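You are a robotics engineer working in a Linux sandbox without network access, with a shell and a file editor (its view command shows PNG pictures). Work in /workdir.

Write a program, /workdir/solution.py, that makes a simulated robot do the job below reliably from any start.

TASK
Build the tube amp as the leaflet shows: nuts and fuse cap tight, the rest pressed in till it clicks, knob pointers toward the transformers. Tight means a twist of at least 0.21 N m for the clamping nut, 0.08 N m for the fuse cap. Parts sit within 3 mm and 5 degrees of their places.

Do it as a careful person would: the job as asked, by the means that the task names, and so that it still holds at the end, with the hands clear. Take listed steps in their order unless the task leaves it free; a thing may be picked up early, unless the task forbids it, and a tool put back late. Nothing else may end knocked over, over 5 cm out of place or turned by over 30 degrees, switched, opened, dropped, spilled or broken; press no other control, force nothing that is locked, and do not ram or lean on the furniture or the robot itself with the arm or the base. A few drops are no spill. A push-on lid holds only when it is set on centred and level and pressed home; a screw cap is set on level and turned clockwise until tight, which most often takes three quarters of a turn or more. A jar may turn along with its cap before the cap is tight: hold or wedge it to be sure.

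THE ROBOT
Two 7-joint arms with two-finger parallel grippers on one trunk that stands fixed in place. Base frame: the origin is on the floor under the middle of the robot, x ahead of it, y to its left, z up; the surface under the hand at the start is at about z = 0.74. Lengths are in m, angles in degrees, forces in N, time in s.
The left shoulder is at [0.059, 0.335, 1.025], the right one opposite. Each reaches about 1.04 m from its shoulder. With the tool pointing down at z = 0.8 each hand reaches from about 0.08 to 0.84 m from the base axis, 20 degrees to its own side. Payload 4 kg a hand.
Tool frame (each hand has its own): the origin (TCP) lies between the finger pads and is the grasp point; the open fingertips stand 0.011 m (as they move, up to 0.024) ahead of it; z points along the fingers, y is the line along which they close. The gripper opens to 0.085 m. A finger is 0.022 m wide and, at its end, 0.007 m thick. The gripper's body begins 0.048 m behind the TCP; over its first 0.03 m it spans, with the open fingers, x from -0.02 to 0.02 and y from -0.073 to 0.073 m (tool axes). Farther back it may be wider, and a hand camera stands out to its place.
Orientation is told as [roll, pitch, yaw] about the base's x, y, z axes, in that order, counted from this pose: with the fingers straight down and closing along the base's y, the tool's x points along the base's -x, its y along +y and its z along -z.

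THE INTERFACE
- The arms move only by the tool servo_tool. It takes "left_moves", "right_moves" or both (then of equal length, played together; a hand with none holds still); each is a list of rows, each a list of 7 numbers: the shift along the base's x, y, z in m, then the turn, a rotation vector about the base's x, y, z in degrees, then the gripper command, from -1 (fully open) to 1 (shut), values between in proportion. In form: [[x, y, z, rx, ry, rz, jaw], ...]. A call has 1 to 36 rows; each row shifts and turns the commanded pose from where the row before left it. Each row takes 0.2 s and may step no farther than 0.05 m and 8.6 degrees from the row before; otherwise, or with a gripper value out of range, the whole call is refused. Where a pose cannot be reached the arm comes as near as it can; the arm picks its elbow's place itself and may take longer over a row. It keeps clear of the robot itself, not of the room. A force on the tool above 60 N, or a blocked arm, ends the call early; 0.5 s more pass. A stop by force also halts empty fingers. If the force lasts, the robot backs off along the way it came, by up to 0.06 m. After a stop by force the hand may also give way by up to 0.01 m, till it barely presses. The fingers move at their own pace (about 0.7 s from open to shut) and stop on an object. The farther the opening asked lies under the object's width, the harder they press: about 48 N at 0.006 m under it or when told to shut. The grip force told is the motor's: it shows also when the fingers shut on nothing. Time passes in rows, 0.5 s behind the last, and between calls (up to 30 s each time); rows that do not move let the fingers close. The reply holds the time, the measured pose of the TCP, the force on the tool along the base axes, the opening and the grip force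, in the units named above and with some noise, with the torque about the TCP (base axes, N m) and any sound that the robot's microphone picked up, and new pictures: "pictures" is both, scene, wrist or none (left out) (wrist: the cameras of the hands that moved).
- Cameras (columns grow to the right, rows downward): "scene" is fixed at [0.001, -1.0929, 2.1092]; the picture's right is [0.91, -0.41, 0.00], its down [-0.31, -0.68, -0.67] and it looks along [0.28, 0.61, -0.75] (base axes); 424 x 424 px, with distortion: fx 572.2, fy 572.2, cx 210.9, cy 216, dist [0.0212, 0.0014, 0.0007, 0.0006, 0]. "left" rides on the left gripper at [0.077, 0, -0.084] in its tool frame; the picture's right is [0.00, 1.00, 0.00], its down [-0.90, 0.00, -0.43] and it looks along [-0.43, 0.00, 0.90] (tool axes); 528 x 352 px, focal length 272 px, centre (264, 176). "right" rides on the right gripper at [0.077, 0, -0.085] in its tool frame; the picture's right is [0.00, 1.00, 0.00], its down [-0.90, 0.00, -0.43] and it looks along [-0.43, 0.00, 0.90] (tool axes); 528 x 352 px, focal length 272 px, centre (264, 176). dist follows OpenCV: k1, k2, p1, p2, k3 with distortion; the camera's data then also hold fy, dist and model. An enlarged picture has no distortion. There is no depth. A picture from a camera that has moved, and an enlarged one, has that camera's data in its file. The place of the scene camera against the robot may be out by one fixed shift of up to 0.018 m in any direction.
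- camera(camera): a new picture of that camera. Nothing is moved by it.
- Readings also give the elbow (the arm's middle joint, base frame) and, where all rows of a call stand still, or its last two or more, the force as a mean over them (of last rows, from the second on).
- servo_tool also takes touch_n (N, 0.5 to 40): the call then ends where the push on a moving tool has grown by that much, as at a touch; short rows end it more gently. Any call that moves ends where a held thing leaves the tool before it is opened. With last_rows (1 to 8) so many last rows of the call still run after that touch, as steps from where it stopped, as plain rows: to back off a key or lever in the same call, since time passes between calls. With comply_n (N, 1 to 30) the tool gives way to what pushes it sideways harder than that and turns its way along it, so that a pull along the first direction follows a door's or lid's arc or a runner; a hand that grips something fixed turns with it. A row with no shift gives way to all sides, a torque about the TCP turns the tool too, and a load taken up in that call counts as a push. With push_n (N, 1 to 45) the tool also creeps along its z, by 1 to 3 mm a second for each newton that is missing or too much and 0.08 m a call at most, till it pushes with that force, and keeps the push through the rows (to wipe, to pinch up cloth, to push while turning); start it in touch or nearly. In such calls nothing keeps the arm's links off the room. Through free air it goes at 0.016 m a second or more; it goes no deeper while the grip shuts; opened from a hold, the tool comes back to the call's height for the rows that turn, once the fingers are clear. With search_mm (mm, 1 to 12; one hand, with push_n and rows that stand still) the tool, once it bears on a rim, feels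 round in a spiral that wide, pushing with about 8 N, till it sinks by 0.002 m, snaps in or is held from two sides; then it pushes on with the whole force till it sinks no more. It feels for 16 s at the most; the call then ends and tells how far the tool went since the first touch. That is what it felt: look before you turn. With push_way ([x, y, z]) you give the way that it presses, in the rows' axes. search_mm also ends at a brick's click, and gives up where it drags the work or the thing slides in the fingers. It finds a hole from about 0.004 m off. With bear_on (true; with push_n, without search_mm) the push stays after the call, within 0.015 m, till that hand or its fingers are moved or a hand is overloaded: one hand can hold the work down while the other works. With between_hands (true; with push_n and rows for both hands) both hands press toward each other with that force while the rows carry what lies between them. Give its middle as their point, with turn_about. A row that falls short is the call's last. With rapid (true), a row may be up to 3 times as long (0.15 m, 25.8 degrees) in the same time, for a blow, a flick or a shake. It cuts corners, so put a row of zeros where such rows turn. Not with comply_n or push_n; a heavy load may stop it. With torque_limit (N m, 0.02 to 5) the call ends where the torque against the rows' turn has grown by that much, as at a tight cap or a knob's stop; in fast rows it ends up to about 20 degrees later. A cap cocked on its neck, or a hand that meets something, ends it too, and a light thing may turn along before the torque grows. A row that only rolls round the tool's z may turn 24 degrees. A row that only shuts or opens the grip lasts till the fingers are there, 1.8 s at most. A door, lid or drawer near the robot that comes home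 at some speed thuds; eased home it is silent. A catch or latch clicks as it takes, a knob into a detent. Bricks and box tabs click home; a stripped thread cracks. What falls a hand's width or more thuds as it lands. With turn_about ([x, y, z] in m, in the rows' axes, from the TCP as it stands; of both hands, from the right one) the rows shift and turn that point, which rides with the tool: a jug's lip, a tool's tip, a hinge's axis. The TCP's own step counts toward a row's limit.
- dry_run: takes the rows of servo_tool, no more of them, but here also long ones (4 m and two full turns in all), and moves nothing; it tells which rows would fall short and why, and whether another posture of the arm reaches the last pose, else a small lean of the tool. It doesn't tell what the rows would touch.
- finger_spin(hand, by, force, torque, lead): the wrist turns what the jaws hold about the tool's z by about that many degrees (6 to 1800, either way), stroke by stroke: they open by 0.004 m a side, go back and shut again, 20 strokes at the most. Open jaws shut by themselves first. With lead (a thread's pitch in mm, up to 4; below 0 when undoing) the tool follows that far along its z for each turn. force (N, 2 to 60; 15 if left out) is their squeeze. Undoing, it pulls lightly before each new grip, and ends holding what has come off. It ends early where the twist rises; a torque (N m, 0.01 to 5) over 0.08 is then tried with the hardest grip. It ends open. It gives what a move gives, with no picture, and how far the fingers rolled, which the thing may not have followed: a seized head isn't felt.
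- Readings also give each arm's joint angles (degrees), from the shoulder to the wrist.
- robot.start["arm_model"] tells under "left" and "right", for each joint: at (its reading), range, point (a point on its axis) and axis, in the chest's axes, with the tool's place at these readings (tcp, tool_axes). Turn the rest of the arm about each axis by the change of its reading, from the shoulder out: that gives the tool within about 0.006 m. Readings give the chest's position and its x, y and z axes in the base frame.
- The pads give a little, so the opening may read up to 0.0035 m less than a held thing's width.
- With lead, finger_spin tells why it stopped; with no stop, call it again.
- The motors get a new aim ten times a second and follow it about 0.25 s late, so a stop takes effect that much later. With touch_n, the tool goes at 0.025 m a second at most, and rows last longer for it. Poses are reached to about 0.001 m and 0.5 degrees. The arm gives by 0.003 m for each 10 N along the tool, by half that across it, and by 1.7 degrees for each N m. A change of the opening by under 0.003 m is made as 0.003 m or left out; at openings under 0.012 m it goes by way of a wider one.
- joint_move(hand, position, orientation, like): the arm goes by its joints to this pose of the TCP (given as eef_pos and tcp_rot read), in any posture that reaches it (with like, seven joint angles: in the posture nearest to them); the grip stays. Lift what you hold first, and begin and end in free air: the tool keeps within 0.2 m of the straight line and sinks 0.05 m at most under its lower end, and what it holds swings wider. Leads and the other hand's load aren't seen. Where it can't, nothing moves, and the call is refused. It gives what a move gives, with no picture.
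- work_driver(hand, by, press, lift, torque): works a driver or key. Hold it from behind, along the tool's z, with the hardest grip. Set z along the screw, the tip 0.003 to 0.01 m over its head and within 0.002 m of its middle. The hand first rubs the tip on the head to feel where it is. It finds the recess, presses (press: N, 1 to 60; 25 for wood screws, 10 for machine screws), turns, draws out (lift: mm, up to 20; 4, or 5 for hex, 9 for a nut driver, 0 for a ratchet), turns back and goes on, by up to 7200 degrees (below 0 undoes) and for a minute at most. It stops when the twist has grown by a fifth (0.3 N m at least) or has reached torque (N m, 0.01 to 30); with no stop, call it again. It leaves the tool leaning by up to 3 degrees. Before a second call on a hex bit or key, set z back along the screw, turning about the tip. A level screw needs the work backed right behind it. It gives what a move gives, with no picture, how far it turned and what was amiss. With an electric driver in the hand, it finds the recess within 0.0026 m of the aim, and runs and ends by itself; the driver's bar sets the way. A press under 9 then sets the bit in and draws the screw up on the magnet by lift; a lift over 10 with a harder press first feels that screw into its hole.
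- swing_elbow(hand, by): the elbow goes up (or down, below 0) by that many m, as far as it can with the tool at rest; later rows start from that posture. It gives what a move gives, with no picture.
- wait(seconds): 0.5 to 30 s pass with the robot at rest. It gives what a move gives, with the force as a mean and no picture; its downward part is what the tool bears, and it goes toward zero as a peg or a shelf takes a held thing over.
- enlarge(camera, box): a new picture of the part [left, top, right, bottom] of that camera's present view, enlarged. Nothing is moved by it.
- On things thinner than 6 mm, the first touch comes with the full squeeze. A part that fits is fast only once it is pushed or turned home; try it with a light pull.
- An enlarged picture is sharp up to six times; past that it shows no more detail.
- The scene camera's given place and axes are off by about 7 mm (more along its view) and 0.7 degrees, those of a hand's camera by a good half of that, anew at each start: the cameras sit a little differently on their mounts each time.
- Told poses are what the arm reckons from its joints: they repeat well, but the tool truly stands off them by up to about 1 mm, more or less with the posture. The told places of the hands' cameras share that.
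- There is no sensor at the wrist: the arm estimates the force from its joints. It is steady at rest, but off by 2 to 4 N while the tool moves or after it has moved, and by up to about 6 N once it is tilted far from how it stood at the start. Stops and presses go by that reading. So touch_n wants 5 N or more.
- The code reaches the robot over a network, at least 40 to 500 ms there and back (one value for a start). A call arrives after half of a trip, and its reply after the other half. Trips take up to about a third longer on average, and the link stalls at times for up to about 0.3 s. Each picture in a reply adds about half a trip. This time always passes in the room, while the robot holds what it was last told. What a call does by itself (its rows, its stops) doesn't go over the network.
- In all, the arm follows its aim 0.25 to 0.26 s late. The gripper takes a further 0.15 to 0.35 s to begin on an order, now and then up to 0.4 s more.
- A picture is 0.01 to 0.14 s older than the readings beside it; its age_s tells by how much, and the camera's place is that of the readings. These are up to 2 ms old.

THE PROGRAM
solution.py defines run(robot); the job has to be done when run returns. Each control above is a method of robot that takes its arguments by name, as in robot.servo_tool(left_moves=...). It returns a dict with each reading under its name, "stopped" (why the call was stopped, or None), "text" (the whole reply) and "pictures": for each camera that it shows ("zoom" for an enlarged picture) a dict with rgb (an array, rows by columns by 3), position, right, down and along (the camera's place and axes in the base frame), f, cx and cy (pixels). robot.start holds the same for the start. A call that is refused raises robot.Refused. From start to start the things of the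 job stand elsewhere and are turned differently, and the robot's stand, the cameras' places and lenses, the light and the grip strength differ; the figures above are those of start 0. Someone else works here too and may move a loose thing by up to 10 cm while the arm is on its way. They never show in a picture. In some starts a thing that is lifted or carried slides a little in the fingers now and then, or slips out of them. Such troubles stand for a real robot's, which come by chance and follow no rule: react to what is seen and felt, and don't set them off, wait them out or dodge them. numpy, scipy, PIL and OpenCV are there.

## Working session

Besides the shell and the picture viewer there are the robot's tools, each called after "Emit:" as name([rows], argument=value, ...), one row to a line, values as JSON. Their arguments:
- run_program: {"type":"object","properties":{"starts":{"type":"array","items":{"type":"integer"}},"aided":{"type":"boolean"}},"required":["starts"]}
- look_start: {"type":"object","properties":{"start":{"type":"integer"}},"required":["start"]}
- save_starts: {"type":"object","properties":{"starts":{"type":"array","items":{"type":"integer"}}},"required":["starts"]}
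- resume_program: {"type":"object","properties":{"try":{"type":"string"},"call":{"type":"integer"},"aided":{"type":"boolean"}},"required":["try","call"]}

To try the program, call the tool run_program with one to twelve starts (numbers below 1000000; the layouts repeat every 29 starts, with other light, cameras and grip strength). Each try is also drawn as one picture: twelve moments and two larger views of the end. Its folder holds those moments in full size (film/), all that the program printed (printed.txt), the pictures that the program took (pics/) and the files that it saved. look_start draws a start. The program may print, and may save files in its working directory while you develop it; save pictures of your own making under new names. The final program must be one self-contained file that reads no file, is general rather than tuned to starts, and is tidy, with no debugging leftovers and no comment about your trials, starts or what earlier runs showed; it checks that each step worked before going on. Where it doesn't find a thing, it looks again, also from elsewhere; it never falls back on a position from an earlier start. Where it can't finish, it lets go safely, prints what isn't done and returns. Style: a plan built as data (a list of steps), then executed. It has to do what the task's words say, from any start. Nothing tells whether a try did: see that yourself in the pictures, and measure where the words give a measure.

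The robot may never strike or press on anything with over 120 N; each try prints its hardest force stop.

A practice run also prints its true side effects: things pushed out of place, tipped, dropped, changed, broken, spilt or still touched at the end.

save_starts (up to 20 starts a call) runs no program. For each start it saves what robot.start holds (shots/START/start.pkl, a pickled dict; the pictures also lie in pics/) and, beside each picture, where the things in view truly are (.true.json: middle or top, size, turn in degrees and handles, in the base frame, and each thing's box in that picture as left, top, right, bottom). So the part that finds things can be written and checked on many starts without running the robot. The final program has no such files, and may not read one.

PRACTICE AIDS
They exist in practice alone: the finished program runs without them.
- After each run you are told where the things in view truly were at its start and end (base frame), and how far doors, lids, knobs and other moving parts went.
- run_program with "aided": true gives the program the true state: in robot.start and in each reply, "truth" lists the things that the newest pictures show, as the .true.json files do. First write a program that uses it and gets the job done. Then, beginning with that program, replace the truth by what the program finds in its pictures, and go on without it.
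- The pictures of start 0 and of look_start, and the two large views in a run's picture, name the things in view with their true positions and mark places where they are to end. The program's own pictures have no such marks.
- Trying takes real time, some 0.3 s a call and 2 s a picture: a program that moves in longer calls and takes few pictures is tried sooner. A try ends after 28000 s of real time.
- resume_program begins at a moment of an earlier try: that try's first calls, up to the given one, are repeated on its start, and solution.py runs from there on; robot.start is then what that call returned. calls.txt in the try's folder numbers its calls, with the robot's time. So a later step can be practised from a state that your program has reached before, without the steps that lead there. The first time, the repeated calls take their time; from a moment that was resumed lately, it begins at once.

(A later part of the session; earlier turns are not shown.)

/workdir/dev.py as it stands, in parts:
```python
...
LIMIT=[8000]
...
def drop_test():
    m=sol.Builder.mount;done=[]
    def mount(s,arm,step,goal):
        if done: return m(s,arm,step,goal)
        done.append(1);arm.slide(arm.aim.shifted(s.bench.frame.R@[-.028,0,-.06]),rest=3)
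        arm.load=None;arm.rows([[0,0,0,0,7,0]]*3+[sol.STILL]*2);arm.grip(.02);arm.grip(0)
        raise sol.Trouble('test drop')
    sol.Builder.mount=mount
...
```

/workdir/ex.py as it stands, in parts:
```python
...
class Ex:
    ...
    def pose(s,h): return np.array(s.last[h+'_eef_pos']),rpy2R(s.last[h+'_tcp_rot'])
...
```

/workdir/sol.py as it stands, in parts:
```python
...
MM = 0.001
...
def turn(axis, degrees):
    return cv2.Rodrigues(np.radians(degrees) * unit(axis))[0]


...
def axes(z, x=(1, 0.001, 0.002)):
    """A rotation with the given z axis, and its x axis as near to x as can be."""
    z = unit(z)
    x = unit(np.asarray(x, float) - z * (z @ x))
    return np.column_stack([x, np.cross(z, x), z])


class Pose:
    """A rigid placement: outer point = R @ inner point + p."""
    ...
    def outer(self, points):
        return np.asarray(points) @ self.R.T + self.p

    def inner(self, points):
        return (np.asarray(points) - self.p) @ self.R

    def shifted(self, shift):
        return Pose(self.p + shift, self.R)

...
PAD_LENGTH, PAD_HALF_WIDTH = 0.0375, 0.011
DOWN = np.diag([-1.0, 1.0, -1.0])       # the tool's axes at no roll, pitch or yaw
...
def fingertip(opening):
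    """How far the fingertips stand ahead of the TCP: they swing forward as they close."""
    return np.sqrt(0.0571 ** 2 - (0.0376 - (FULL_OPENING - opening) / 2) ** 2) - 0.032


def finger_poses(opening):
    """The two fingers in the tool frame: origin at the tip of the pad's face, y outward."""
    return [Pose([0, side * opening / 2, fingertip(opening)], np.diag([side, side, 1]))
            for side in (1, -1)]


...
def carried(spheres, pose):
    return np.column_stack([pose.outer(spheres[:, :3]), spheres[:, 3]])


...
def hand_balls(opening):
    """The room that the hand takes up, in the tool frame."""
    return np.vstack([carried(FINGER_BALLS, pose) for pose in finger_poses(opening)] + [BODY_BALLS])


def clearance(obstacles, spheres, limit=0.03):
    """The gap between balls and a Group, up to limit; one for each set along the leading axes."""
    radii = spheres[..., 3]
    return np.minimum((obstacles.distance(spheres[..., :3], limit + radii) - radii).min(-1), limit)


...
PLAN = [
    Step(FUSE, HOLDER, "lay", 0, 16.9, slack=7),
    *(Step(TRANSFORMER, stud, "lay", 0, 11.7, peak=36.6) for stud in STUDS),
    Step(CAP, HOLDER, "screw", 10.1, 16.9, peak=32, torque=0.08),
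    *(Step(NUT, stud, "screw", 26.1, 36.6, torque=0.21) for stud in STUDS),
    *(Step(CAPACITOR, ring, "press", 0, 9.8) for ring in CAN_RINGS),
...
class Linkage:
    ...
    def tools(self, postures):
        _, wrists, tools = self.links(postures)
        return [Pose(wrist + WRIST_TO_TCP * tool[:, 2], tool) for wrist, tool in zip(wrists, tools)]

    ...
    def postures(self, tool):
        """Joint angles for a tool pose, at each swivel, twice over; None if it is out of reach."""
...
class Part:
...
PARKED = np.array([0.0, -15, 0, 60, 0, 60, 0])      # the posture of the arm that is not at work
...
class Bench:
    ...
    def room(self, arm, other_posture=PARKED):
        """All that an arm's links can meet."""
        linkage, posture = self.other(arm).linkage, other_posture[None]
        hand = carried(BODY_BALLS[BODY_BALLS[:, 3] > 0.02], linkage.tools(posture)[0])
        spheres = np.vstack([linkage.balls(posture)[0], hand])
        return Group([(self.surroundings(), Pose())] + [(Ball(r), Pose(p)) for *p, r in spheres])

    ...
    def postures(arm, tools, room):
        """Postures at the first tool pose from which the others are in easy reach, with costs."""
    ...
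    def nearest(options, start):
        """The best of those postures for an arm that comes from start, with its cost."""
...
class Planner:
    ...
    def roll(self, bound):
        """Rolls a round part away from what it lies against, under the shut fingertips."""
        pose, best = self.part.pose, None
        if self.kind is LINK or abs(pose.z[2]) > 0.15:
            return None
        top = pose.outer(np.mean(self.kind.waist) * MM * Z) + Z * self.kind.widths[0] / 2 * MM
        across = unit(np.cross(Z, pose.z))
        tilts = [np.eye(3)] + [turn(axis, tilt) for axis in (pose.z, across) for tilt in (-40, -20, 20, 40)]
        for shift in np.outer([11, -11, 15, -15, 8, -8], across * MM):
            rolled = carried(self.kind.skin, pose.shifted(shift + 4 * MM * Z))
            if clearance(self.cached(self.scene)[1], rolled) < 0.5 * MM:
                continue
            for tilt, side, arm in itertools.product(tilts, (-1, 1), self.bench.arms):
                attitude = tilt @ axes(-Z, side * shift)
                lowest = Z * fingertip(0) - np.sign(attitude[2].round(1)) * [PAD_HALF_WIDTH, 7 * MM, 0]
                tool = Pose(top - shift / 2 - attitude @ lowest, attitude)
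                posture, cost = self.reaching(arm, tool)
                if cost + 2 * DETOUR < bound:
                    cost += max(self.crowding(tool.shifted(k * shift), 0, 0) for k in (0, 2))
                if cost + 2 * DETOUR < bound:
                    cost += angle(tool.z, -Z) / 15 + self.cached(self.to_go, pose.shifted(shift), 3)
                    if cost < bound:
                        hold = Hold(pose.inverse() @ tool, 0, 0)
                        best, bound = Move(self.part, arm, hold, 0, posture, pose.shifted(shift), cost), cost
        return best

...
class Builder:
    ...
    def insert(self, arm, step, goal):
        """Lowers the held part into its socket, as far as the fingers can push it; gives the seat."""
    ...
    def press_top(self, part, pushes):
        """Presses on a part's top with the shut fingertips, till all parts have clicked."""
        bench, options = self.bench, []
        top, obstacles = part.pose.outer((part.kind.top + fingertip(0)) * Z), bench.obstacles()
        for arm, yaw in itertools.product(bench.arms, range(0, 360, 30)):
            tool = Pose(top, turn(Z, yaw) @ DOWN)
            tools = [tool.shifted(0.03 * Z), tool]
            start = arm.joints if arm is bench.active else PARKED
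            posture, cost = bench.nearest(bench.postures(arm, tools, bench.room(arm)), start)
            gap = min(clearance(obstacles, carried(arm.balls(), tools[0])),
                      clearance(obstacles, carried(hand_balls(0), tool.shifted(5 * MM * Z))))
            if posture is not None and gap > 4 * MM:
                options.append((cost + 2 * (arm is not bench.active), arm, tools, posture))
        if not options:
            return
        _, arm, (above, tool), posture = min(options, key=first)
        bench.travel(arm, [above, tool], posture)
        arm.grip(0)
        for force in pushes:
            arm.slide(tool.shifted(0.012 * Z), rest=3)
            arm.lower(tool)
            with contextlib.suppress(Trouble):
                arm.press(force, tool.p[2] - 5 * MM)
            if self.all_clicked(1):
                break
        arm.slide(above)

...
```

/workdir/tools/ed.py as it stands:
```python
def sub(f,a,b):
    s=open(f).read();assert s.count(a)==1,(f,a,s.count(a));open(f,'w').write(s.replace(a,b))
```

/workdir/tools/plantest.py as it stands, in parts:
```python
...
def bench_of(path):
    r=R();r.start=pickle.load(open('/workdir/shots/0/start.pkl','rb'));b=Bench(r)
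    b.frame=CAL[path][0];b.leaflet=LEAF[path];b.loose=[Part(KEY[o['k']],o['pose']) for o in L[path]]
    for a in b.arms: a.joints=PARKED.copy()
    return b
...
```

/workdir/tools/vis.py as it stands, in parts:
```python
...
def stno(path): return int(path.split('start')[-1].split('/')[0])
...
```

```bash
cd /workdir/tools; export OMP_NUM_THREADS=1 OPENBLAS_NUM_THREADS=1; cat > /tmp/m.py <<'E'
import sys;sys.path.insert(0,'/workdir/tools')
import mock,sol
from mock import *
for path in CAL:
    b=bench_of(path);b.loose=[];out=[]
    for step in PLAN:
        part=Part(step.kind,b.frame@step.seat);b.mounted.append(part)
        if step.action!='press': continue
        top, obstacles = part.pose.outer((part.kind.top + fingertip(0)) * Z), bench.obstacles() if 0 else b.obstacles()
        G=[]
        for arm, yaw in itertools.product(b.arms, range(0, 360, 30)):
            tool = Pose(top, turn(Z, yaw) @ DOWN);tools = [tool.shifted(0.03 * Z), tool]
            posture, cost = b.nearest(b.postures(arm, tools, b.room(arm)), PARKED)
            gap = min(clearance(obstacles, carried(hand_balls(.037), tools[0])),clearance(obstacles, carried(hand_balls(0), tool.shifted(5 * MM * Z))))
            G.append((posture is not None,round(gap*1e3)))
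        n=sum(p and g>4 for p,g in G);out.append(n)
        if not n: print(step.kind.name,G)
    print(stno(path),out,(b.frame.inner(b.leaflet.p)*1e3).round(),b.frame.p.round(2))
E
python3 /tmp/m.py
```

```text
small tube [(True, 4), (True, 4), (True, 4), (True, 4), (True, 4), (True, 4), (True, 4), (True, 4), (True, 4), (True, 4), (True, 4), (True, 4), (True, 4), (True, 4), (True, 4), (True, 4), (True, 4), (True, 4), (True, 4), (True, 4), (True, 4), (True, 4), (True, 4), (True, 4)]
small tube [(True, 4), (True, 4), (True, 4), (True, 4), (True, 4), (True, 4), (True, 4), (True, 4), (True, 4), (True, 4), (True, 4), (True, 4), (True, 4), (True, 4), (True, 4), (True, 4), (True, 4), (True, 4), (True, 4), (True, 4), (True, 4), (True, 4), (True, 4), (True, 4)]
0 [24, 12, 24, 12, 24, 24, 0, 0, 24, 24, 24, 24, 24] [ 179. -107.  -59.] [ 0.6  -0.04  0.8 ]
small tube [(True, 4), (True, 4), (True, 4), (True, 4), (True, 4), (True, 4), (True, 4), (True, 4), (True, 4), (True, 4), (True, 4), (True, 4), (True, 4), (True, 4), (True, 4), (True, 4), (True, 4), (True, 4), (True, 4), (True, 4), (True, 4), (True, 4), (True, 4), (True, 4)]
small tube [(True, 4), (True, 4), (True, 4), (True, 4), (True, 4), (True, 4), (True, 4), (True, 4), (True, 4), (True, 4), (True, 4), (True, 4), (True, 4), (True, 4), (True, 4), (True, 4), (True, 4), (True, 4), (True, 4), (True, 4), (True, 4), (True, 4), (True, 4), (True, 4)]
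1 [12, 24, 24, 24, 24, 24, 0, 0, 24, 24, 12, 24, 24] [181. -59. -59.] [0.55 0.13 0.8 ]
small tube [(True, 4), (True, 4), (True, 4), (True, 4), (True, 4), (True, 4), (True, 4), (True, 4), (True, 4), (True, 4), (True, 4), (True, 4), (True, 4), (True, 4), (True, 4), (True, 4), (True, 4), (True, 4), (True, 4), (True, 4), (True, 4), (True, 4), (True, 4), (True, 4)]
small tube [(True, 4), (True, 4), (True, 4), (True, 4), (True, 4), (True, 4), (True, 4), (True, 4), (True, 4), (True, 4), (True, 4), (True, 4), (True, 4), (True, 4), (True, 4), (True, 4), (True, 4), (True, 4), (True, 4), (True, 4), (True, 4), (True, 4), (True, 4), (True, 4)]
2 [24, 24, 24, 24, 24, 24, 0, 0, 24, 24, 24, 24, 24] [181. -88. -60.] [ 0.52 -0.05  0.8 ]
small tube [(True, 4), (True, 4), (True, 4), (True, 4), (True, 4), (True, 4), (True, 4), (True, 4), (True, 4), (True, 4), (True, 4), (True, 4), (True, 4), (True, 4), (True, 4), (True, 4), (True, 4), (True, 4), (True, 4), (True, 4), (True, 4), (True, 4), (True, 4), (True, 4)]
small tube [(True, 4), (True, 4), (True, 4), (True, 4), (True, 4), (True, 4), (True, 4), (True, 4), (True, 4), (True, 4), (True, 4), (True, 4), (True, 4), (True, 4), (True, 4), (True, 4), (True, 4), (True, 4), (True, 4), (True, 4), (True, 4), (True, 4), (True, 4), (True, 4)]
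3 [24, 24, 24, 24, 24, 24, 0, 0, 24, 24, 24, 24, 24] [180. -36. -59.] [0.55 0.   0.8 ]
small tube [(True, 4), (True, 4), (True, 4), (True, 4), (True, 4), (True, 4), (True, 4), (True, 4), (True, 4), (True, 4), (True, 4), (True, 4), (True, 4), (True, 4), (True, 4), (True, 4), (True, 4), (True, 4), (True, 4), (True, 4), (True, 4), (True, 4), (True, 4), (True, 4)]
small tube [(True, 4), (True, 4), (True, 4), (True, 4), (True, 4), (True, 4), (True, 4), (True, 4), (True, 4), (True, 4), (True, 4), (True, 4), (True, 4), (True, 4), (True, 4), (True, 4), (True, 4), (True, 4), (True, 4), (True, 4), (True, 4), (True, 4), (True, 4), (True, 4)]
4 [24, 24, 24, 24, 24, 24, 0, 0, 24, 24, 24, 24, 24] [177.  21. -59.] [0.45 0.05 0.8 ]
small tube [(True, 4), (True, 4), (True, 4), (True, 4), (True, 4), (True, 4), (True, 4), (True, 4), (True, 4), (True, 4), (True, 4), (True, 4), (True, 4), (True, 4), (True, 4), (True, 4), (True, 4), (True, 4), (True, 4), (True, 4), (True, 4), (True, 4), (True, 4), (True, 4)]
small tube [(True, 4), (True, 4), (True, 4), (True, 4), (True, 4), (True, 4), (True, 4), (True, 4), (True, 4), (True, 4), (True, 4), (True, 4), (True, 4), (True, 4), (True, 4), (True, 4), (True, 4), (True, 4), (True, 4), (True, 4), (True, 4), (True, 4), (True, 4), (True, 4)]
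5 [24, 24, 24, 24, 24, 24, 0, 0, 24, 24, 24, 24, 24] [157.  -1. -60.] [0.53 0.02 0.8 ]
can capacitor [(False, 5), (False, 5), (False, 5), (False, 5), (False, 5), (False, 5), (False, 5), (False, 5), (False, 5), (False, 5), (False, 5), (False, 5), (False, 5), (False, 5), (False, 5), (False, 5), (False, 5), (False, 5), (False, 5), (False, 5), (False, 5), (False, 5), (False, 5), (False, 5)]
small tube [(True, 4), (True, 4), (True, 4), (True, 4), (True, 4), (True, 4), (True, 4), (True, 4), (True, 4), (True, 4), (True, 4), (True, 4), (True, 4), (True, 4), (True, 4), (True, 4), (True, 4), (True, 4), (True, 4), (True, 4), (True, 4), (True, 4), (True, 4), (True, 4)]
small tube [(True, 4), (True, 4), (True, 4), (True, 4), (True, 4), (True, 4), (True, 4), (True, 4), (True, 4), (True, 4), (True, 4), (True, 4), (True, 4), (True, 4), (True, 4), (True, 4), (True, 4), (True, 4), (True, 4), (True, 4), (True, 4), (True, 4), (True, 4), (True, 4)]
6 [0, 12, 24, 12, 24, 24, 0, 0, 24, 24, 24, 12, 24] [156.  -1. -58.] [ 0.64 -0.03  0.8 ]
small tube [(True, 4), (True, 4), (True, 4), (True, 4), (True, 4), (True, 4), (True, 4), (True, 4), (True, 4), (True, 4), (True, 4), (True, 4), (True, 4), (True, 4), (True, 4), (True, 4), (True, 4), (True, 4), (True, 4), (True, 4), (True, 4), (True, 4), (True, 4), (True, 4)]
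small tube [(True, 4), (True, 4), (True, 4), (True, 4), (True, 4), (True, 4), (True, 4), (True, 4), (True, 4), (True, 4), (True, 4), (True, 4), (True, 4), (True, 4), (True, 4), (True, 4), (True, 4), (True, 4), (True, 4), (True, 4), (True, 4), (True, 4), (True, 4), (True, 4)]
7 [24, 24, 24, 24, 24, 24, 0, 0, 24, 24, 24, 24, 24] [198.  49. -59.] [ 0.53 -0.03  0.8 ]
small tube [(True, 4), (True, 4), (True, 4), (True, 4), (True, 4), (True, 4), (True, 4), (True, 4), (True, 4), (True, 4), (True, 4), (True, 4), (True, 4), (True, 4), (True, 4), (True, 4), (True, 4), (True, 4), (True, 4), (True, 4), (True, 4), (True, 4), (True, 4), (True, 4)]
small tube [(True, 4), (True, 4), (True, 4), (True, 4), (True, 4), (True, 4), (True, 4), (True, 4), (True, 4), (True, 4), (True, 4), (True, 4), (True, 4), (True, 4), (True, 4), (True, 4), (True, 4), (True, 4), (True, 4), (True, 4), (True, 4), (True, 4), (True, 4), (True, 4)]
8 [24, 24, 24, 24, 24, 24, 0, 0, 24, 24, 24, 24, 24] [181.  68. -59.] [0.49 0.03 0.8 ]
small tube [(True, 4), (True, 4), (True, 4), (True, 4), (True, 4), (True, 4), (True, 4), (True, 4), (True, 4), (True, 4), (True, 4), (True, 4), (True, 4), (True, 4), (True, 4), (True, 4), (True, 4), (True, 4), (True, 4), (True, 4), (True, 4), (True, 4), (True, 4), (True, 4)]
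small tube [(True, 4), (True, 4), (True, 4), (True, 4), (True, 4), (True, 4), (True, 4), (True, 4), (True, 4), (True, 4), (True, 4), (True, 4), (True, 4), (True, 4), (True, 4), (True, 4), (True, 4), (True, 4), (True, 4), (True, 4), (True, 4), (True, 4), (True, 4), (True, 4)]
9 [24, 24, 24, 24, 24, 24, 0, 0, 24, 24, 24, 24, 24] [194. -23. -59.] [0.47 0.   0.8 ]
small tube [(True, 4), (True, 4), (True, 4), (True, 4), (True, 4), (True, 4), (True, 4), (True, 4), (True, 4), (True, 4), (True, 4), (True, 4), (True, 4), (True, 4), (True, 4), (True, 4), (True, 4), (True, 4), (True, 4), (True, 4), (True, 4), (True, 4), (True, 4), (True, 4)]
small tube [(True, 4), (True, 4), (True, 4), (True, 4), (True, 4), (True, 4), (True, 4), (True, 4), (True, 4), (True, 4), (True, 4), (True, 4), (True, 4), (True, 4), (True, 4), (True, 4), (True, 4), (True, 4), (True, 4), (True, 4), (True, 4), (True, 4), (True, 4), (True, 4)]
10 [24, 24, 24, 24, 24, 24, 0, 0, 24, 24, 24, 24, 24] [177. -51. -59.] [ 0.52 -0.04  0.8 ]
small tube [(True, 4), (True, 4), (True, 4), (True, 4), (True, 4), (True, 4), (True, 4), (True, 4), (True, 4), (True, 4), (True, 4), (True, 4), (True, 4), (True, 4), (True, 4), (True, 4), (True, 4), (True, 4), (True, 4), (True, 4), (True, 4), (True, 4), (True, 4), (True, 4)]
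small tube [(True, 4), (True, 4), (True, 4), (True, 4), (True, 4), (True, 4), (True, 4), (True, 4), (True, 4), (True, 4), (True, 4), (True, 4), (True, 4), (True, 4), (True, 4), (True, 4), (True, 4), (True, 4), (True, 4), (True, 4), (True, 4), (True, 4), (True, 4), (True, 4)]
11 [24, 24, 24, 24, 24, 24, 0, 0, 24, 24, 24, 24, 24] [ 171. -135.  -59.] [ 0.54 -0.08  0.8 ]
small tube [(True, 4), (True, 4), (True, 4), (True, 4), (True, 4), (True, 4), (True, 4), (True, 4), (True, 4), (True, 4), (True, 4), (True, 4), (True, 4), (True, 4), (True, 4), (True, 4), (True, 4), (True, 4), (True, 4), (True, 4), (True, 4), (True, 4), (True, 4), (True, 4)]
small tube [(True, 4), (True, 4), (True, 4), (True, 4), (True, 4), (True, 4), (True, 4), (True, 4), (True, 4), (True, 4), (True, 4), (True, 4), (True, 4), (True, 4), (True, 4), (True, 4), (True, 4), (True, 4), (True, 4), (True, 4), (True, 4), (True, 4), (True, 4), (True, 4)]
12 [12, 24, 24, 24, 24, 24, 0, 0, 24, 24, 12, 24, 24] [178. -36. -59.] [0.55 0.12 0.8 ]
small tube [(True, 4), (True, 4), (True, 4), (True, 4), (True, 4), (True, 4), (True, 4), (True, 4), (True, 4), (True, 4), (True, 4), (True, 4), (True, 4), (True, 4), (True, 4), (True, 4), (True, 4), (True, 4), (True, 4), (True, 4), (True, 4), (True, 4), (True, 4), (True, 4)]
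small tube [(True, 4), (True, 4), (True, 4), (True, 4), (True, 4), (True, 4), (True, 4), (True, 4), (True, 4), (True, 4), (True, 4), (True, 4), (True, 4), (True, 4), (True, 4), (True, 4), (True, 4), (True, 4), (True, 4), (True, 4), (True, 4), (True, 4), (True, 4), (True, 4)]
13 [24, 12, 24, 12, 24, 24, 0, 0, 24, 24, 24, 12, 24] [177.  59. -59.] [ 0.55 -0.12  0.8 ]
small tube [(True, 4), (True, 4), (True, 4), (True, 4), (True, 4), (True, 4), (True, 4), (True, 4), (True, 4), (True, 4), (True, 4), (True, 4), (True, 4), (True, 4), (True, 4), (True, 4), (True, 4), (True, 4), (True, 4), (True, 4), (True, 4), (True, 4), (True, 4), (True, 4)]
small tube [(True, 4), (True, 4), (True, 4), (True, 4), (True, 4), (True, 4), (True, 4), (True, 4), (True, 4), (True, 4), (True, 4), (True, 4), (True, 4), (True, 4), (True, 4), (True, 4), (True, 4), (True, 4), (True, 4), (True, 4), (True, 4), (True, 4), (True, 4), (True, 4)]
14 [24, 24, 24, 24, 24, 24, 0, 0, 24, 24, 24, 24, 24] [184. -74. -58.] [ 0.44 -0.08  0.8 ]
small tube [(True, 4), (True, 4), (True, 4), (True, 4), (True, 4), (True, 4), (True, 4), (True, 4), (True, 4), (True, 4), (True, 4), (True, 4), (True, 4), (True, 4), (True, 4), (True, 4), (True, 4), (True, 4), (True, 4), (True, 4), (True, 4), (True, 4), (True, 4), (True, 4)]
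small tube [(True, 4), (True, 4), (True, 4), (True, 4), (True, 4), (True, 4), (True, 4), (True, 4), (True, 4), (True, 4), (True, 4), (True, 4), (True, 4), (True, 4), (True, 4), (True, 4), (True, 4), (True, 4), (True, 4), (True, 4), (True, 4), (True, 4), (True, 4), (True, 4)]
15 [24, 24, 24, 24, 24, 24, 0, 0, 24, 24, 24, 24, 24] [196.  10. -59.] [ 0.53 -0.02  0.8 ]
small tube [(True, 4), (True, 4), (True, 4), (True, 4), (True, 4), (True, 4), (True, 4), (True, 4), (True, 4), (True, 4), (True, 4), (True, 4), (True, 4), (True, 4), (True, 4), (True, 4), (True, 4), (True, 4), (True, 4), (True, 4), (True, 4), (True, 4), (True, 4), (True, 4)]
small tube [(True, 4), (True, 4), (True, 4), (True, 4), (True, 4), (True, 4), (True, 4), (True, 4), (True, 4), (True, 4), (True, 4), (True, 4), (True, 4), (True, 4), (True, 4), (True, 4), (True, 4), (True, 4), (True, 4), (True, 4), (True, 4), (True, 4), (True, 4), (True, 4)]
16 [24, 24, 24, 24, 24, 24, 0, 0, 24, 24, 24, 24, 24] [187. -70. -59.] [ 0.53 -0.04  0.8 ]
small tube [(True, 4), (True, 4), (True, 4), (True, 4), (True, 4), (True, 4), (True, 4), (True, 4), (True, 4), (True, 4), (True, 4), (True, 4), (True, 4), (True, 4), (True, 4), (True, 4), (True, 4), (True, 4), (True, 4), (True, 4), (True, 4), (True, 4), (True, 4), (True, 4)]
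small tube [(True, 4), (True, 4), (True, 4), (True, 4), (True, 4), (True, 4), (True, 4), (True, 4), (True, 4), (True, 4), (True, 4), (True, 4), (True, 4), (True, 4), (True, 4), (True, 4), (True, 4), (True, 4), (True, 4), (True, 4), (True, 4), (True, 4), (True, 4), (True, 4)]
17 [24, 24, 24, 24, 24, 24, 0, 0, 24, 24, 24, 24, 24] [180.  -5. -59.] [0.49 0.08 0.8 ]
small tube [(True, 4), (True, 4), (True, 4), (True, 4), (True, 4), (True, 4), (True, 4), (True, 4), (True, 4), (True, 4), (True, 4), (True, 4), (True, 4), (True, 4), (True, 4), (True, 4), (True, 4), (True, 4), (True, 4), (True, 4), (True, 4), (True, 4), (True, 4), (True, 4)]
small tube [(True, 4), (True, 4), (True, 4), (True, 4), (True, 4), (True, 4), (True, 4), (True, 4), (True, 4), (True, 4), (True, 4), (True, 4), (True, 4), (True, 4), (True, 4), (True, 4), (True, 4), (True, 4), (True, 4), (True, 4), (True, 4), (True, 4), (True, 4), (True, 4)]
18 [24, 24, 24, 24, 24, 24, 0, 0, 24, 24, 24, 24, 24] [202.  -7. -59.] [0.57 0.04 0.8 ]
small tube [(True, 4), (True, 4), (True, 4), (True, 4), (True, 4), (True, 4), (True, 4), (True, 4), (True, 4), (True, 4), (True, 4), (True, 4), (True, 4), (True, 4), (True, 4), (True, 4), (True, 4), (True, 4), (True, 4), (True, 4), (True, 4), (True, 4), (True, 4), (True, 4)]
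small tube [(True, 4), (True, 4), (True, 4), (True, 4), (True, 4), (True, 4), (True, 4), (True, 4), (True, 4), (True, 4), (True, 4), (True, 4), (True, 4), (True, 4), (True, 4), (True, 4), (True, 4), (True, 4), (True, 4), (True, 4), (True, 4), (True, 4), (True, 4), (True, 4)]
19 [24, 24, 24, 24, 24, 24, 0, 0, 24, 24, 24, 24, 24] [192. -14. -59.] [ 0.54 -0.    0.8 ]
small tube [(True, 4), (True, 4), (True, 4), (True, 4), (True, 4), (True, 4), (True, 4), (True, 4), (True, 4), (True, 4), (True, 4), (True, 4), (True, 4), (True, 4), (True, 4), (True, 4), (True, 4), (True, 4), (True, 4), (True, 4), (True, 4), (True, 4), (True, 4), (True, 4)]
small tube [(True, 4), (True, 4), (True, 4), (True, 4), (True, 4), (True, 4), (True, 4), (True, 4), (True, 4), (True, 4), (True, 4), (True, 4), (True, 4), (True, 4), (True, 4), (True, 4), (True, 4), (True, 4), (True, 4), (True, 4), (True, 4), (True, 4), (True, 4), (True, 4)]
20 [24, 24, 24, 24, 24, 24, 0, 0, 24, 24, 24, 24, 24] [187. -40. -59.] [0.45 0.   0.8 ]
small tube [(True, 4), (True, 4), (True, 4), (True, 4), (True, 4), (True, 4), (True, 4), (True, 4), (True, 4), (True, 4), (True, 4), (True, 4), (True, 4), (True, 4), (True, 4), (True, 4), (True, 4), (True, 4), (True, 4), (True, 4), (True, 4), (True, 4), (True, 4), (True, 4)]
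small tube [(True, 4), (True, 4), (True, 4), (True, 4), (True, 4), (True, 4), (True, 4), (True, 4), (True, 4), (True, 4), (True, 4), (True, 4), (True, 4), (True, 4), (True, 4), (True, 4), (True, 4), (True, 4), (True, 4), (True, 4), (True, 4), (True, 4), (True, 4), (True, 4)]
21 [24, 24, 24, 24, 24, 24, 0, 0, 24, 24, 24, 24, 24] [197.  26. -59.] [ 0.46 -0.06  0.8 ]
small tube [(True, 4), (True, 4), (True, 4), (True, 4), (True, 4), (True, 4), (True, 4), (True, 4), (True, 4), (True, 4), (True, 4), (True, 4), (True, 4), (True, 4), (True, 4), (True, 4), (True, 4), (True, 4), (True, 4), (True, 4), (True, 4), (True, 4), (True, 4), (True, 4)]
small tube [(True, 4), (True, 4), (True, 4), (True, 4), (True, 4), (True, 4), (True, 4), (True, 4), (True, 4), (True, 4), (True, 4), (True, 4), (True, 4), (True, 4), (True, 4), (True, 4), (True, 4), (True, 4), (True, 4), (True, 4), (True, 4), (True, 4), (True, 4), (True, 4)]
22 [24, 24, 24, 24, 24, 24, 0, 0, 24, 24, 24, 24, 24] [199.   3. -59.] [ 0.49 -0.05  0.8 ]
small tube [(True, 4), (True, 4), (True, 4), (True, 4), (True, 4), (True, 4), (True, 4), (True, 4), (True, 4), (True, 4), (True, 4), (True, 4), (True, 4), (True, 4), (True, 4), (True, 4), (True, 4), (True, 4), (True, 4), (True, 4), (True, 4), (True, 4), (True, 4), (True, 4)]
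small tube [(True, 4), (True, 4), (True, 4), (True, 4), (True, 4), (True, 4), (True, 4), (True, 4), (True, 4), (True, 4), (True, 4), (True, 4), (True, 4), (True, 4), (True, 4), (True, 4), (True, 4), (True, 4), (True, 4), (True, 4), (True, 4), (True, 4), (True, 4), (True, 4)]
23 [24, 24, 24, 24, 24, 24, 0, 0, 24, 24, 24, 24, 24] [ 181. -110.  -58.] [ 0.5  -0.04  0.8 ]
small tube [(True, 4), (True, 4), (True, 4), (True, 4), (True, 4), (True, 4), (True, 4), (True, 4), (True, 4), (True, 4), (True, 4), (True, 4), (True, 4), (True, 4), (True, 4), (True, 4), (True, 4), (True, 4), (True, 4), (True, 4), (True, 4), (True, 4), (True, 4), (True, 4)]
small tube [(True, 4), (True, 4), (True, 4), (True, 4), (True, 4), (True, 4), (True, 4), (True, 4), (True, 4), (True, 4), (True, 4), (True, 4), (True, 4), (True, 4), (True, 4), (True, 4), (True, 4), (True, 4), (True, 4), (True, 4), (True, 4), (True, 4), (True, 4), (True, 4)]
24 [24, 24, 24, 24, 24, 24, 0, 0, 24, 24, 24, 24, 24] [198.  -7. -59.] [ 0.5  -0.03  0.8 ]
small tube [(True, 4), (True, 4), (True, 4), (True, 4), (True, 4), (True, 4), (True, 4), (True, 4), (True, 4), (True, 4), (True, 4), (True, 4), (True, 4), (True, 4), (True, 4), (True, 4), (True, 4), (True, 4), (True, 4), (True, 4), (True, 4), (True, 4), (True, 4), (True, 4)]
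small tube [(True, 4), (True, 4), (True, 4), (True, 4), (True, 4), (True, 4), (True, 4), (True, 4), (True, 4), (True, 4), (True, 4), (True, 4), (True, 4), (True, 4), (True, 4), (True, 4), (True, 4), (True, 4), (True, 4), (True, 4), (True, 4), (True, 4), (True, 4), (True, 4)]
25 [24, 24, 24, 24, 24, 24, 0, 0, 24, 24, 24, 24, 24] [175. 100. -58.] [0.47 0.05 0.8 ]
small tube [(True, 4), (True, 4), (True, 4), (True, 4), (True, 4), (True, 4), (True, 4), (True, 4), (True, 4), (True, 4), (True, 4), (True, 4), (True, 4), (True, 4), (True, 4), (True, 4), (True, 4), (True, 4), (True, 4), (True, 4), (True, 4), (True, 4), (True, 4), (True, 4)]
small tube [(True, 4), (True, 4), (True, 4), (True, 4), (True, 4), (True, 4), (True, 4), (True, 4), (True, 4), (True, 4), (True, 4), (True, 4), (True, 4), (True, 4), (True, 4), (True, 4), (True, 4), (True, 4), (True, 4), (True, 4), (True, 4), (True, 4), (True, 4), (True, 4)]
26 [24, 24, 24, 24, 24, 24, 0, 0, 24, 24, 24, 24, 24] [198. -14. -59.] [0.44 0.09 0.8 ]
small tube [(True, 4), (True, 4), (True, 4), (True, 4), (True, 4), (True, 4), (True, 4), (True, 4), (True, 4), (True, 4), (True, 4), (True, 4), (True, 4), (True, 4), (True, 4), (True, 4), (True, 4), (True, 4), (True, 4), (True, 4), (True, 4), (True, 4), (True, 4), (True, 4)]
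small tube [(True, 4), (True, 4), (True, 4), (True, 4), (True, 4), (True, 4), (True, 4), (True, 4), (True, 4), (True, 4), (True, 4), (True, 4), (True, 4), (True, 4), (True, 4), (True, 4), (True, 4), (True, 4), (True, 4), (True, 4), (True, 4), (True, 4), (True, 4), (True, 4)]
27 [24, 12, 24, 24, 24, 24, 0, 0, 24, 24, 24, 24, 24] [194. -34. -59.] [ 0.56 -0.07  0.8 ]
small tube [(True, 4), (True, 4), (True, 4), (True, 4), (True, 4), (True, 4), (True, 4), (True, 4), (True, 4), (True, 4), (True, 4), (True, 4), (True, 4), (True, 4), (True, 4), (True, 4), (True, 4), (True, 4), (True, 4), (True, 4), (True, 4), (True, 4), (True, 4), (True, 4)]
small tube [(True, 4), (True, 4), (True, 4), (True, 4), (True, 4), (True, 4), (True, 4), (True, 4), (True, 4), (True, 4), (True, 4), (True, 4), (True, 4), (True, 4), (True, 4), (True, 4), (True, 4), (True, 4), (True, 4), (True, 4), (True, 4), (True, 4), (True, 4), (True, 4)]
28 [24, 24, 24, 24, 24, 24, 0, 0, 24, 24, 24, 24, 24] [161. -43. -59.] [0.51 0.09 0.8 ]
small tube [(True, 4), (True, 4), (True, 4), (True, 4), (True, 4), (True, 4), (True, 4), (True, 4), (True, 4), (True, 4), (True, 4), (True, 4), (True, 4), (True, 4), (True, 4), (True, 4), (True, 4), (True, 4), (True, 4), (True, 4), (True, 4), (True, 4), (True, 4), (True, 4)]
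small tube [(True, 4), (True, 4), (True, 4), (True, 4), (True, 4), (True, 4), (True, 4), (True, 4), (True, 4), (True, 4), (True, 4), (True, 4), (True, 4), (True, 4), (True, 4), (True, 4), (True, 4), (True, 4), (True, 4), (True, 4), (True, 4), (True, 4), (True, 4), (True, 4)]
30 [12, 24, 24, 24, 24, 24, 0, 0, 24, 24, 12, 24, 24] [181. -60. -59.] [0.55 0.13 0.8 ]
```

```bash
cd /workdir && cat > /tmp/e.py <<'E'
import sys;sys.path.insert(0,'/workdir/tools')
from ed import sub
sub('src/20_hand.py','''def finger_poses(opening):''','''def touching(point, attitude):
    """The tool pose at which the shut fingertips come down on a point; with an edge, if they lean."""
    lowest = Z * fingertip(0) - np.sign(attitude[2].round(1)) * [PAD_HALF_WIDTH, 7 * MM, 0]
    return Pose(point - attitude @ lowest, attitude)


def finger_poses(opening):''')
sub('src/80_planner.py','''                attitude = tilt @ axes(-Z, side * shift)
                lowest = Z * fingertip(0) - np.sign(attitude[2].round(1)) * [PAD_HALF_WIDTH, 7 * MM, 0]
                tool = Pose(top - shift / 2 - attitude @ lowest, attitude)
''','''                tool = touching(top - shift / 2, tilt @ axes(-Z, side * shift))
''')
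sub('src/90_job.py','''        top, obstacles = part.pose.outer((part.kind.top + fingertip(0)) * Z), bench.obstacles()
        for arm, yaw in itertools.product(bench.arms, range(0, 360, 30)):
            tool = Pose(top, turn(Z, yaw) @ DOWN)
''','''        top, obstacles = part.pose.outer(part.kind.top * Z), bench.obstacles()
        for arm, yaw, lean in itertools.product(bench.arms, range(0, 360, 30), (0, -15, 15)):
            tool = touching(top, turn(Z, yaw) @ turn(Y, lean) @ DOWN)
''')
sub('src/90_job.py','''            if posture is not None and gap > 4 * MM:
                options.append((cost + 2 * (arm is not bench.active), arm, tools, posture))''','''            if posture is not None and gap > 3 * MM:
                options.append((cost + abs(lean) / 2 + 2 * (arm is not bench.active), arm, tools, posture))''')
E
python3 /tmp/e.py && python3 build.py && awk 'length>110' sol.py | head; cd tools; export OMP_NUM_THREADS=1 OPENBLAS_NUM_THREADS=1; (python3 mock.py 6,22 > /tmp/o1 2>&1 & python3 mock.py 10,28,18,3 .05 1 > /tmp/o2 2>&1; wait; cut -c1-600 /tmp/o1 /tmp/o2)
cat > /workdir/solution.py <<'E'
import sys,os
sys.path.insert(0,"/workdir")
import dev
def run(robot):
    if os.getcwd().endswith('start4'):
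        dev.drop_test();dev.LIMIT[0]=3000
        return dev.run(robot,steps=[0])
    dev.LIMIT[0]=9500
    dev.run(robot,steps=range(19))
E
```

```text
6 110s t1539 n516 p199 0:fuse l15F13 [69s] | 5:nut l90L21 l60S14 r0F4 [8s]
22 46s t1601 n535 p197 10:knob r90L20 r45S13 r0F2 [7s]
10 127s t1665 n573 p221 1:transformer l0F1 <[-71. 242.]> HIT-3@pick:[-30.   0. -54.]ball[11.  7. 25.  0.] {the fingers did not close on it.} l45F9 [1s] | 8:jewel r0F2 <[  91. -165.]> {it slipped out of the fingers.} r0F1 [1s] | 14:shield r45F7 <[ -57. -262.]> {the fingers did not close on it.} r45F7 [1s] | 17:tube lRL25 l90L18 l30F6 [104s]
28 60s t1690 n567 p211 4:nut r30S13 l0F4 <[112.  55.]> {it slipped out of the fingers.} lRL30 l110L22 l45S13 l0F2 [25s] | 11:knob r110L18 r60S14 r0F1 [4s]
18 65s t1566 n581 p218 3:cap r75L18 r60S11 r0F1 <[125.   6.]> {it slipped out of the fingers.} rRL23 l60S17 <[-160.  -17.]> {it slipped out of the fingers.} l30S11 l0F1 [33s] | 8:jewel r0F2 <[114. -92.]> {it slipped out of the fingers.} r0F2 [1s]
3 29s t1262 n464 p184 17:tube l90L14 l45F7 <[-146.  296.]> {the fingers did not close on it.} r60F13 [15s]
```

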